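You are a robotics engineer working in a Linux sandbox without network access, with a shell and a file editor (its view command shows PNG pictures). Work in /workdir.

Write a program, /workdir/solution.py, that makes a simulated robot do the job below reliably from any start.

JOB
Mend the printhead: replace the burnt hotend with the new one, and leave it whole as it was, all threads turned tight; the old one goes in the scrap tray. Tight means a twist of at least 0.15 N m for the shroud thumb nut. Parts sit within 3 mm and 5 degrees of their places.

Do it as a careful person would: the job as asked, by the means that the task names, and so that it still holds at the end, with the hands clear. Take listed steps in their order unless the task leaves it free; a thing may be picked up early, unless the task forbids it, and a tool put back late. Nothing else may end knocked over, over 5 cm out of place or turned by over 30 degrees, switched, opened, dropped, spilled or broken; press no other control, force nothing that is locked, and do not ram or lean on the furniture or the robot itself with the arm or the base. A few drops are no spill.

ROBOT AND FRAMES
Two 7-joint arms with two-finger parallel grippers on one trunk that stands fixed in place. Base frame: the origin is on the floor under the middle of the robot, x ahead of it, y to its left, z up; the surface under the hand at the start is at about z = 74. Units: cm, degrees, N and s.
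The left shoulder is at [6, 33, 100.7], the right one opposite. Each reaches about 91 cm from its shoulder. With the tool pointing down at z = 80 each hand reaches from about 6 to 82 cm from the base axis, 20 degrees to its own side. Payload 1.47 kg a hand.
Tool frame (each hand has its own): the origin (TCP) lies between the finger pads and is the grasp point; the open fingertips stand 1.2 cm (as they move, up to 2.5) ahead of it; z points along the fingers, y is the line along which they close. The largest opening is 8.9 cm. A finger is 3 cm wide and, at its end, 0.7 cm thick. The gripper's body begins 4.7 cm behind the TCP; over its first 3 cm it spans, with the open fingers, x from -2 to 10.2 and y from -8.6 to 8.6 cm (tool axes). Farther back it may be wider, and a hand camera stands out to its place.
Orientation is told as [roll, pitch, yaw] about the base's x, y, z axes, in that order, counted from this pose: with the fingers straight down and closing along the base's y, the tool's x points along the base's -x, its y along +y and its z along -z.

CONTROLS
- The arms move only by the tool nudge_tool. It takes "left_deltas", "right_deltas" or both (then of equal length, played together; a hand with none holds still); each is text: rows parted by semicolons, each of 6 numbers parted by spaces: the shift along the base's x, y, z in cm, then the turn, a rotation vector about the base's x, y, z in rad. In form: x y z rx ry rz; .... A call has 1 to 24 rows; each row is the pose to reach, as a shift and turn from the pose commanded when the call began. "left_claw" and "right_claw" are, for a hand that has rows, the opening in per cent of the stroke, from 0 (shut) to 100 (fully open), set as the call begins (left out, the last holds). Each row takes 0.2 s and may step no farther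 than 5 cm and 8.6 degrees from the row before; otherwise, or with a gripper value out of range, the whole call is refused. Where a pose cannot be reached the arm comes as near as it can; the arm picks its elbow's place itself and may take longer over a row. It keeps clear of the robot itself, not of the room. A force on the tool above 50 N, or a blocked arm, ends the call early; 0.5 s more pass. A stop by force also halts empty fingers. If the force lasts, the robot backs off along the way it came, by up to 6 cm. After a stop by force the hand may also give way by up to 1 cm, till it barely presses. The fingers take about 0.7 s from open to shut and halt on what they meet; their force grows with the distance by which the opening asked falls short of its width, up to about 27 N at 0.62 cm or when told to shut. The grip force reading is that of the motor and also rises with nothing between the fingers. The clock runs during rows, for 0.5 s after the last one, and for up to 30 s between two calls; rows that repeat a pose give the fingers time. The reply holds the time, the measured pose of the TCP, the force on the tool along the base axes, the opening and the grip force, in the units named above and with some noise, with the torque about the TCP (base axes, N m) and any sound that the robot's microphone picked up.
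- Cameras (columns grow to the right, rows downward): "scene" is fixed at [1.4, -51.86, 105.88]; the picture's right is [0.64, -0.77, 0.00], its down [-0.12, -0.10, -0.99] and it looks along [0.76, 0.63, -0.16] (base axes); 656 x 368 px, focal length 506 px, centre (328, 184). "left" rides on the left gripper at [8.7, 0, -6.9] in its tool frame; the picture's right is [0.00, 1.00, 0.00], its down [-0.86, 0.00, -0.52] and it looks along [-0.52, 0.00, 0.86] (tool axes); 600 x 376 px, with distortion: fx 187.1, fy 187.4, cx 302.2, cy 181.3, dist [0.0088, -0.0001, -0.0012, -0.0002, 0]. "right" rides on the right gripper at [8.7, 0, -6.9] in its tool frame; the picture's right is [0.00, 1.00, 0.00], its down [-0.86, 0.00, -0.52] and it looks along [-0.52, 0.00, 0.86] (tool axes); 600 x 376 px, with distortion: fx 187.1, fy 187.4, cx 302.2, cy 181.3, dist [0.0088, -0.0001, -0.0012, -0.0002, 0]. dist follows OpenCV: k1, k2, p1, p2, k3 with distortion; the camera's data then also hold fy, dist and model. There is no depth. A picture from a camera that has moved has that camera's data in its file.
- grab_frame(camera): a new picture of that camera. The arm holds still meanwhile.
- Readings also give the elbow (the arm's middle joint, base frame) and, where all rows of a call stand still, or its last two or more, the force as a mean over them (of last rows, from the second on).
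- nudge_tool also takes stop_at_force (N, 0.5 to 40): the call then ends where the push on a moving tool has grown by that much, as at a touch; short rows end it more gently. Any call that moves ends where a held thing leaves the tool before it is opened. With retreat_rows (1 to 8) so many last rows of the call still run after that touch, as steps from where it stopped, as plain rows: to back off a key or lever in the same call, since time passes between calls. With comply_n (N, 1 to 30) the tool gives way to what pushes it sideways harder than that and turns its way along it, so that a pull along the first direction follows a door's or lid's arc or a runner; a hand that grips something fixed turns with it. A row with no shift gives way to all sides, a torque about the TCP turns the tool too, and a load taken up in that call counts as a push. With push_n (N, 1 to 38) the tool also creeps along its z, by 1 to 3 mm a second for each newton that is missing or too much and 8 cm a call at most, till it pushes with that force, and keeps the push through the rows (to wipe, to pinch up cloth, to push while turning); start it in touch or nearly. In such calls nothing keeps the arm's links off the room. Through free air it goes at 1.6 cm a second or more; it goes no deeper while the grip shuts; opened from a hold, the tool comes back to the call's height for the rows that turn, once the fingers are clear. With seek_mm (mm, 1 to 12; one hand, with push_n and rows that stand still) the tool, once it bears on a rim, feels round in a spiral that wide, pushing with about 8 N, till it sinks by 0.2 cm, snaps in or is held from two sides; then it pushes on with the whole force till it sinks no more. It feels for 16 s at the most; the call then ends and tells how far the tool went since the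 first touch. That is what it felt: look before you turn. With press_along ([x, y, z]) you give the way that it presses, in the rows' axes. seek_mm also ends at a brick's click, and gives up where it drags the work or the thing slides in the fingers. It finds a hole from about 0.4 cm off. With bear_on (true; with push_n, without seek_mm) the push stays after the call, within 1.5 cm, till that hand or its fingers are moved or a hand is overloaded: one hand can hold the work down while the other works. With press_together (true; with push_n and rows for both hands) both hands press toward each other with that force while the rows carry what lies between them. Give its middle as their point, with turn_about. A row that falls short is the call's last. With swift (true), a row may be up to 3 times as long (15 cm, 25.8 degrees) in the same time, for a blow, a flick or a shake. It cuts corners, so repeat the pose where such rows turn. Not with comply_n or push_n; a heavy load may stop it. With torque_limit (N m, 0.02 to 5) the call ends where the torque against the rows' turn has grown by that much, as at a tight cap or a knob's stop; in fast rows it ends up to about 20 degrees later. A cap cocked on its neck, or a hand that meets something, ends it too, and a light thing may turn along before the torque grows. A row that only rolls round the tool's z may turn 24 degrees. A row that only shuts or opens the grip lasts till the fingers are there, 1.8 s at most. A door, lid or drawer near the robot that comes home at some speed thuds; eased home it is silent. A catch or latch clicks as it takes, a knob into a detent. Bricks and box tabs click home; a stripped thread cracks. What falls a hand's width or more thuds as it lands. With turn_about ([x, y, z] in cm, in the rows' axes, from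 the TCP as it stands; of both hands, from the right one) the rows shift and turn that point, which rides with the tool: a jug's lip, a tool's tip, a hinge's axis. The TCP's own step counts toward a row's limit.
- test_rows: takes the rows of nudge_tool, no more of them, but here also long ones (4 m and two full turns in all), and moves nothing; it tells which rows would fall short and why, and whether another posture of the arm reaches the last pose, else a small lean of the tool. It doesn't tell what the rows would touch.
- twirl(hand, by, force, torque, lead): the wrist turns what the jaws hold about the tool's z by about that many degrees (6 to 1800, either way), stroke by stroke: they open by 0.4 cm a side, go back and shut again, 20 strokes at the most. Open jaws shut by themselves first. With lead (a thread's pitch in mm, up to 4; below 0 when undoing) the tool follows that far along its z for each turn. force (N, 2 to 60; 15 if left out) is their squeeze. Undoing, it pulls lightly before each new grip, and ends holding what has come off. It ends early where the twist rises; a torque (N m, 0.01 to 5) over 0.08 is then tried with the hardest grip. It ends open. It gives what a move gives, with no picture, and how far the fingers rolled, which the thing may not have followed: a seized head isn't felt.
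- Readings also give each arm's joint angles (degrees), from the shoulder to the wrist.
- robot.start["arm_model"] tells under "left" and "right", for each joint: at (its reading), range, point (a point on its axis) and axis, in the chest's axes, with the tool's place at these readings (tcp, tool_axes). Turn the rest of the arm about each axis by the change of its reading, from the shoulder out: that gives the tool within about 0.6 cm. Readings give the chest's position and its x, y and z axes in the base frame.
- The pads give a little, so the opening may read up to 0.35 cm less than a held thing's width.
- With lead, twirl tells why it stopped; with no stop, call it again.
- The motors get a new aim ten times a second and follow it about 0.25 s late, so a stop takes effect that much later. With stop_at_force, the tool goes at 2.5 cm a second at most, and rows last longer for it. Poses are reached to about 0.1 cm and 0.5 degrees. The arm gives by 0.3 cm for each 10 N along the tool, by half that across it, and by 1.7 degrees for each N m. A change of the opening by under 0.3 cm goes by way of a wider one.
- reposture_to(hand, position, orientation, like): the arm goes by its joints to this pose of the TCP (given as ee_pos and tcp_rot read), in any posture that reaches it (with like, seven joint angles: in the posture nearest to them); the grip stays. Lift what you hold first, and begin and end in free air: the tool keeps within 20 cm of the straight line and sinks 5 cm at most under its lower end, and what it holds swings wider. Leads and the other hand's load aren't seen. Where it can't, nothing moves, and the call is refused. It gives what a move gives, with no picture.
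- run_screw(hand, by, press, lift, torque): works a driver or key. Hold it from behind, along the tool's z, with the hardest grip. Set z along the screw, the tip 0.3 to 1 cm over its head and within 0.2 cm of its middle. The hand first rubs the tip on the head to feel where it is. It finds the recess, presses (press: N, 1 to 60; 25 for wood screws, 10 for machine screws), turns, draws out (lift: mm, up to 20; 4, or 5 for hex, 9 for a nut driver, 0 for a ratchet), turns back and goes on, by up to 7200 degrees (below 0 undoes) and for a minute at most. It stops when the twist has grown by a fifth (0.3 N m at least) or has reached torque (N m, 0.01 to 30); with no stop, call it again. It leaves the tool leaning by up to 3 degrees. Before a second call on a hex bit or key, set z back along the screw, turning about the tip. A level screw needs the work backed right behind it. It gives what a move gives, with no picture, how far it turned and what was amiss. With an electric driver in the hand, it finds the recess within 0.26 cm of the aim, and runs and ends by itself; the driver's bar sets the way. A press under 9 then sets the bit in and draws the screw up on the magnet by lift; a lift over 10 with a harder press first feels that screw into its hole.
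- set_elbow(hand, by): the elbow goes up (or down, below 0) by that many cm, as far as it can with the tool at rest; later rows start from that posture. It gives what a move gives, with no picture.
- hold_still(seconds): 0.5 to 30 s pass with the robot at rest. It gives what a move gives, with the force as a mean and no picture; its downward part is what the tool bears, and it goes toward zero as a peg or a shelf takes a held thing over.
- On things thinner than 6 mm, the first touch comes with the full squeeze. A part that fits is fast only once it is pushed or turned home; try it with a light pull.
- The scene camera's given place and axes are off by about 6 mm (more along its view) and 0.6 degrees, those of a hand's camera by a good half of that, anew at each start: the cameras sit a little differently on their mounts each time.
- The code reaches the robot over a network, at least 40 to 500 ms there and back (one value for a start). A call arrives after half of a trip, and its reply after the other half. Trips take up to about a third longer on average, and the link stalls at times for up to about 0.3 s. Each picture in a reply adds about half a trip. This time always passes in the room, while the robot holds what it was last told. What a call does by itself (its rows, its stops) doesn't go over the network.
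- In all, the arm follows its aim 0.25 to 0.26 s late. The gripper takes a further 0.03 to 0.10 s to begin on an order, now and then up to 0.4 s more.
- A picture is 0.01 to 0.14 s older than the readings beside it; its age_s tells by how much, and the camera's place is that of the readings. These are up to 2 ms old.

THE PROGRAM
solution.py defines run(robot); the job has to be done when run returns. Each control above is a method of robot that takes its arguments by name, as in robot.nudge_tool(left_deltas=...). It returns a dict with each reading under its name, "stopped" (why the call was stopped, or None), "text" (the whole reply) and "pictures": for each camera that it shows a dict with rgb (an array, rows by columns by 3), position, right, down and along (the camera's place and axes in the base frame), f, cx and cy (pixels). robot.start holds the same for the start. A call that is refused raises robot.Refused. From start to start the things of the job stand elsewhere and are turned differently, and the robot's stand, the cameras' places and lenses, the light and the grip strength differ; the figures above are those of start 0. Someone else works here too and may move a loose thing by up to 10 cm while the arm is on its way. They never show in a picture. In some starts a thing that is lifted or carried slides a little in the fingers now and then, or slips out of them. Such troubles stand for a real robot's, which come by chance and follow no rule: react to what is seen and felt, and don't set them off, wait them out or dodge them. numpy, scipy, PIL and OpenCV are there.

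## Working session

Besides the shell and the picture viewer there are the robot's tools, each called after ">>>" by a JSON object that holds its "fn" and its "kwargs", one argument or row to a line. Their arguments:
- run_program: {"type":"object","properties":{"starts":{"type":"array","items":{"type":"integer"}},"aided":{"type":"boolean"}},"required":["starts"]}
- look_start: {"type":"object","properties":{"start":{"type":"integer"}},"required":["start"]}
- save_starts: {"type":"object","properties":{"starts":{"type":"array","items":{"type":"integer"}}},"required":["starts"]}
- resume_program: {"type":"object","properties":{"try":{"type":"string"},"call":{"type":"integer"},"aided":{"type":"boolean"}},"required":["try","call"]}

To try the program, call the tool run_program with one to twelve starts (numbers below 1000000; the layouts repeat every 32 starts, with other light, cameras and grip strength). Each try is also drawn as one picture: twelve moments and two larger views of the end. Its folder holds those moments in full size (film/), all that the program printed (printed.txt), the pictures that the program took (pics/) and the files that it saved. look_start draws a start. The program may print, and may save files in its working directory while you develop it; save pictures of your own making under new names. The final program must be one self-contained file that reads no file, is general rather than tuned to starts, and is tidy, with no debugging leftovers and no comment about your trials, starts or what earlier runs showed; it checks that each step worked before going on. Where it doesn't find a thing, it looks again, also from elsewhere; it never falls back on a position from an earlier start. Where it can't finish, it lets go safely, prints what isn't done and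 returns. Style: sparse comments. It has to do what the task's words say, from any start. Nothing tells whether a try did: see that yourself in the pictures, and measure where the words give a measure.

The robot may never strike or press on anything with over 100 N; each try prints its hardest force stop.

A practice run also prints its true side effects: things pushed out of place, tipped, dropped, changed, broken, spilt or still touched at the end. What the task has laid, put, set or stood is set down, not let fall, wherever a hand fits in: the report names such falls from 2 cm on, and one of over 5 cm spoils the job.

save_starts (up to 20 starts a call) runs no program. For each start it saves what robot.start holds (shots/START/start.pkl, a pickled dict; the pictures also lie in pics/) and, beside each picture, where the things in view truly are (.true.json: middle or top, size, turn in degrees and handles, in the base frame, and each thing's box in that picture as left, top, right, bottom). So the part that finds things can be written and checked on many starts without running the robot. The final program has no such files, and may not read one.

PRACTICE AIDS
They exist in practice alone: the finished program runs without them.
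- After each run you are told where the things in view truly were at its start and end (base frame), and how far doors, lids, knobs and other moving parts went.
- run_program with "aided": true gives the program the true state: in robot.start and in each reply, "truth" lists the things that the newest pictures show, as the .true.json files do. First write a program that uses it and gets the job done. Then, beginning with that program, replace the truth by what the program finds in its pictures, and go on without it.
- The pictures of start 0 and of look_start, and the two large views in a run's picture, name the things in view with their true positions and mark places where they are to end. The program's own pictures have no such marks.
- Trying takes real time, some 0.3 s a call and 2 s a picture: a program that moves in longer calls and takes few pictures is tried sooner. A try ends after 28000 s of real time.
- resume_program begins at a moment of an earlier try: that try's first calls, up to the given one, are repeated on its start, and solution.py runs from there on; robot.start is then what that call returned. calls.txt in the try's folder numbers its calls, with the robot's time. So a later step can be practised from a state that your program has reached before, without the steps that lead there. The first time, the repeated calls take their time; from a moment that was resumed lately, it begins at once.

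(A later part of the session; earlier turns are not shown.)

View /workdir/v/a.png

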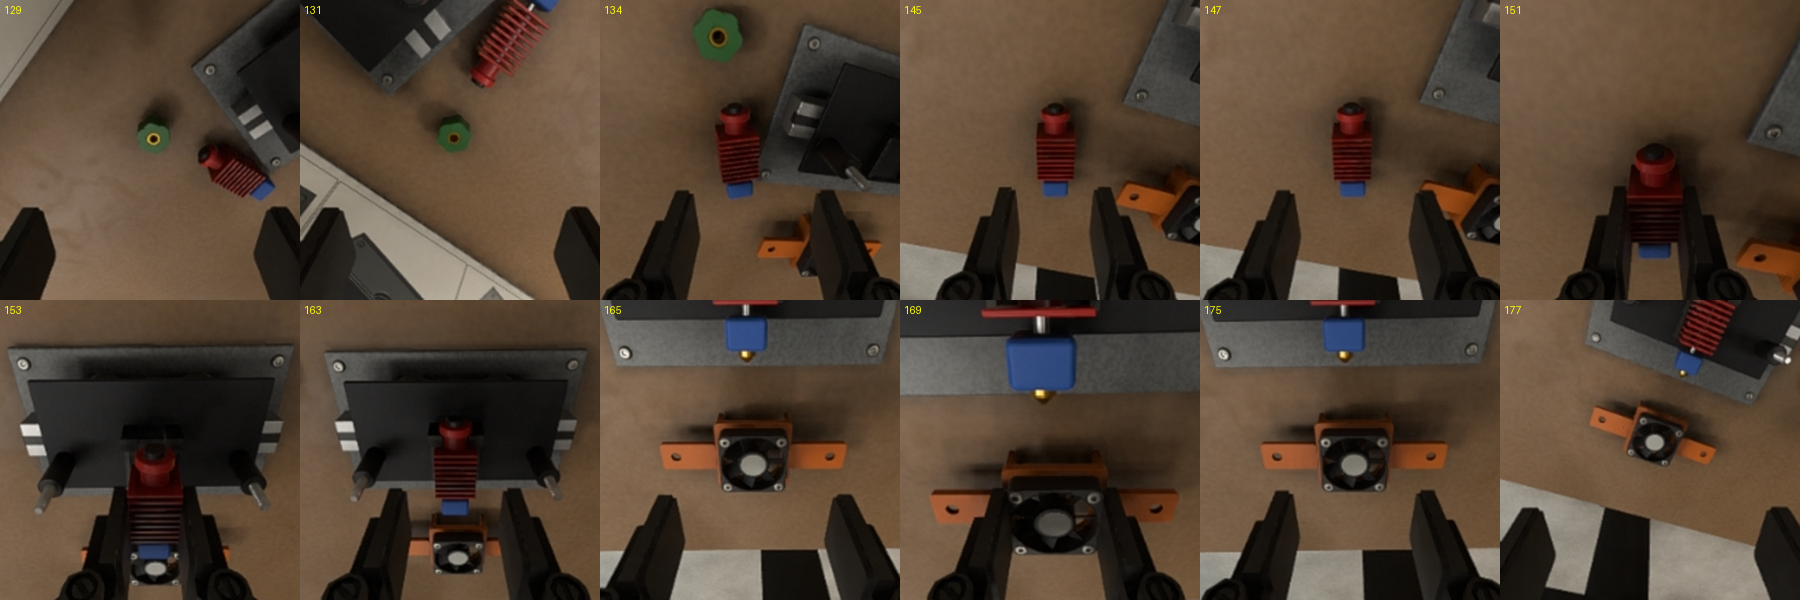

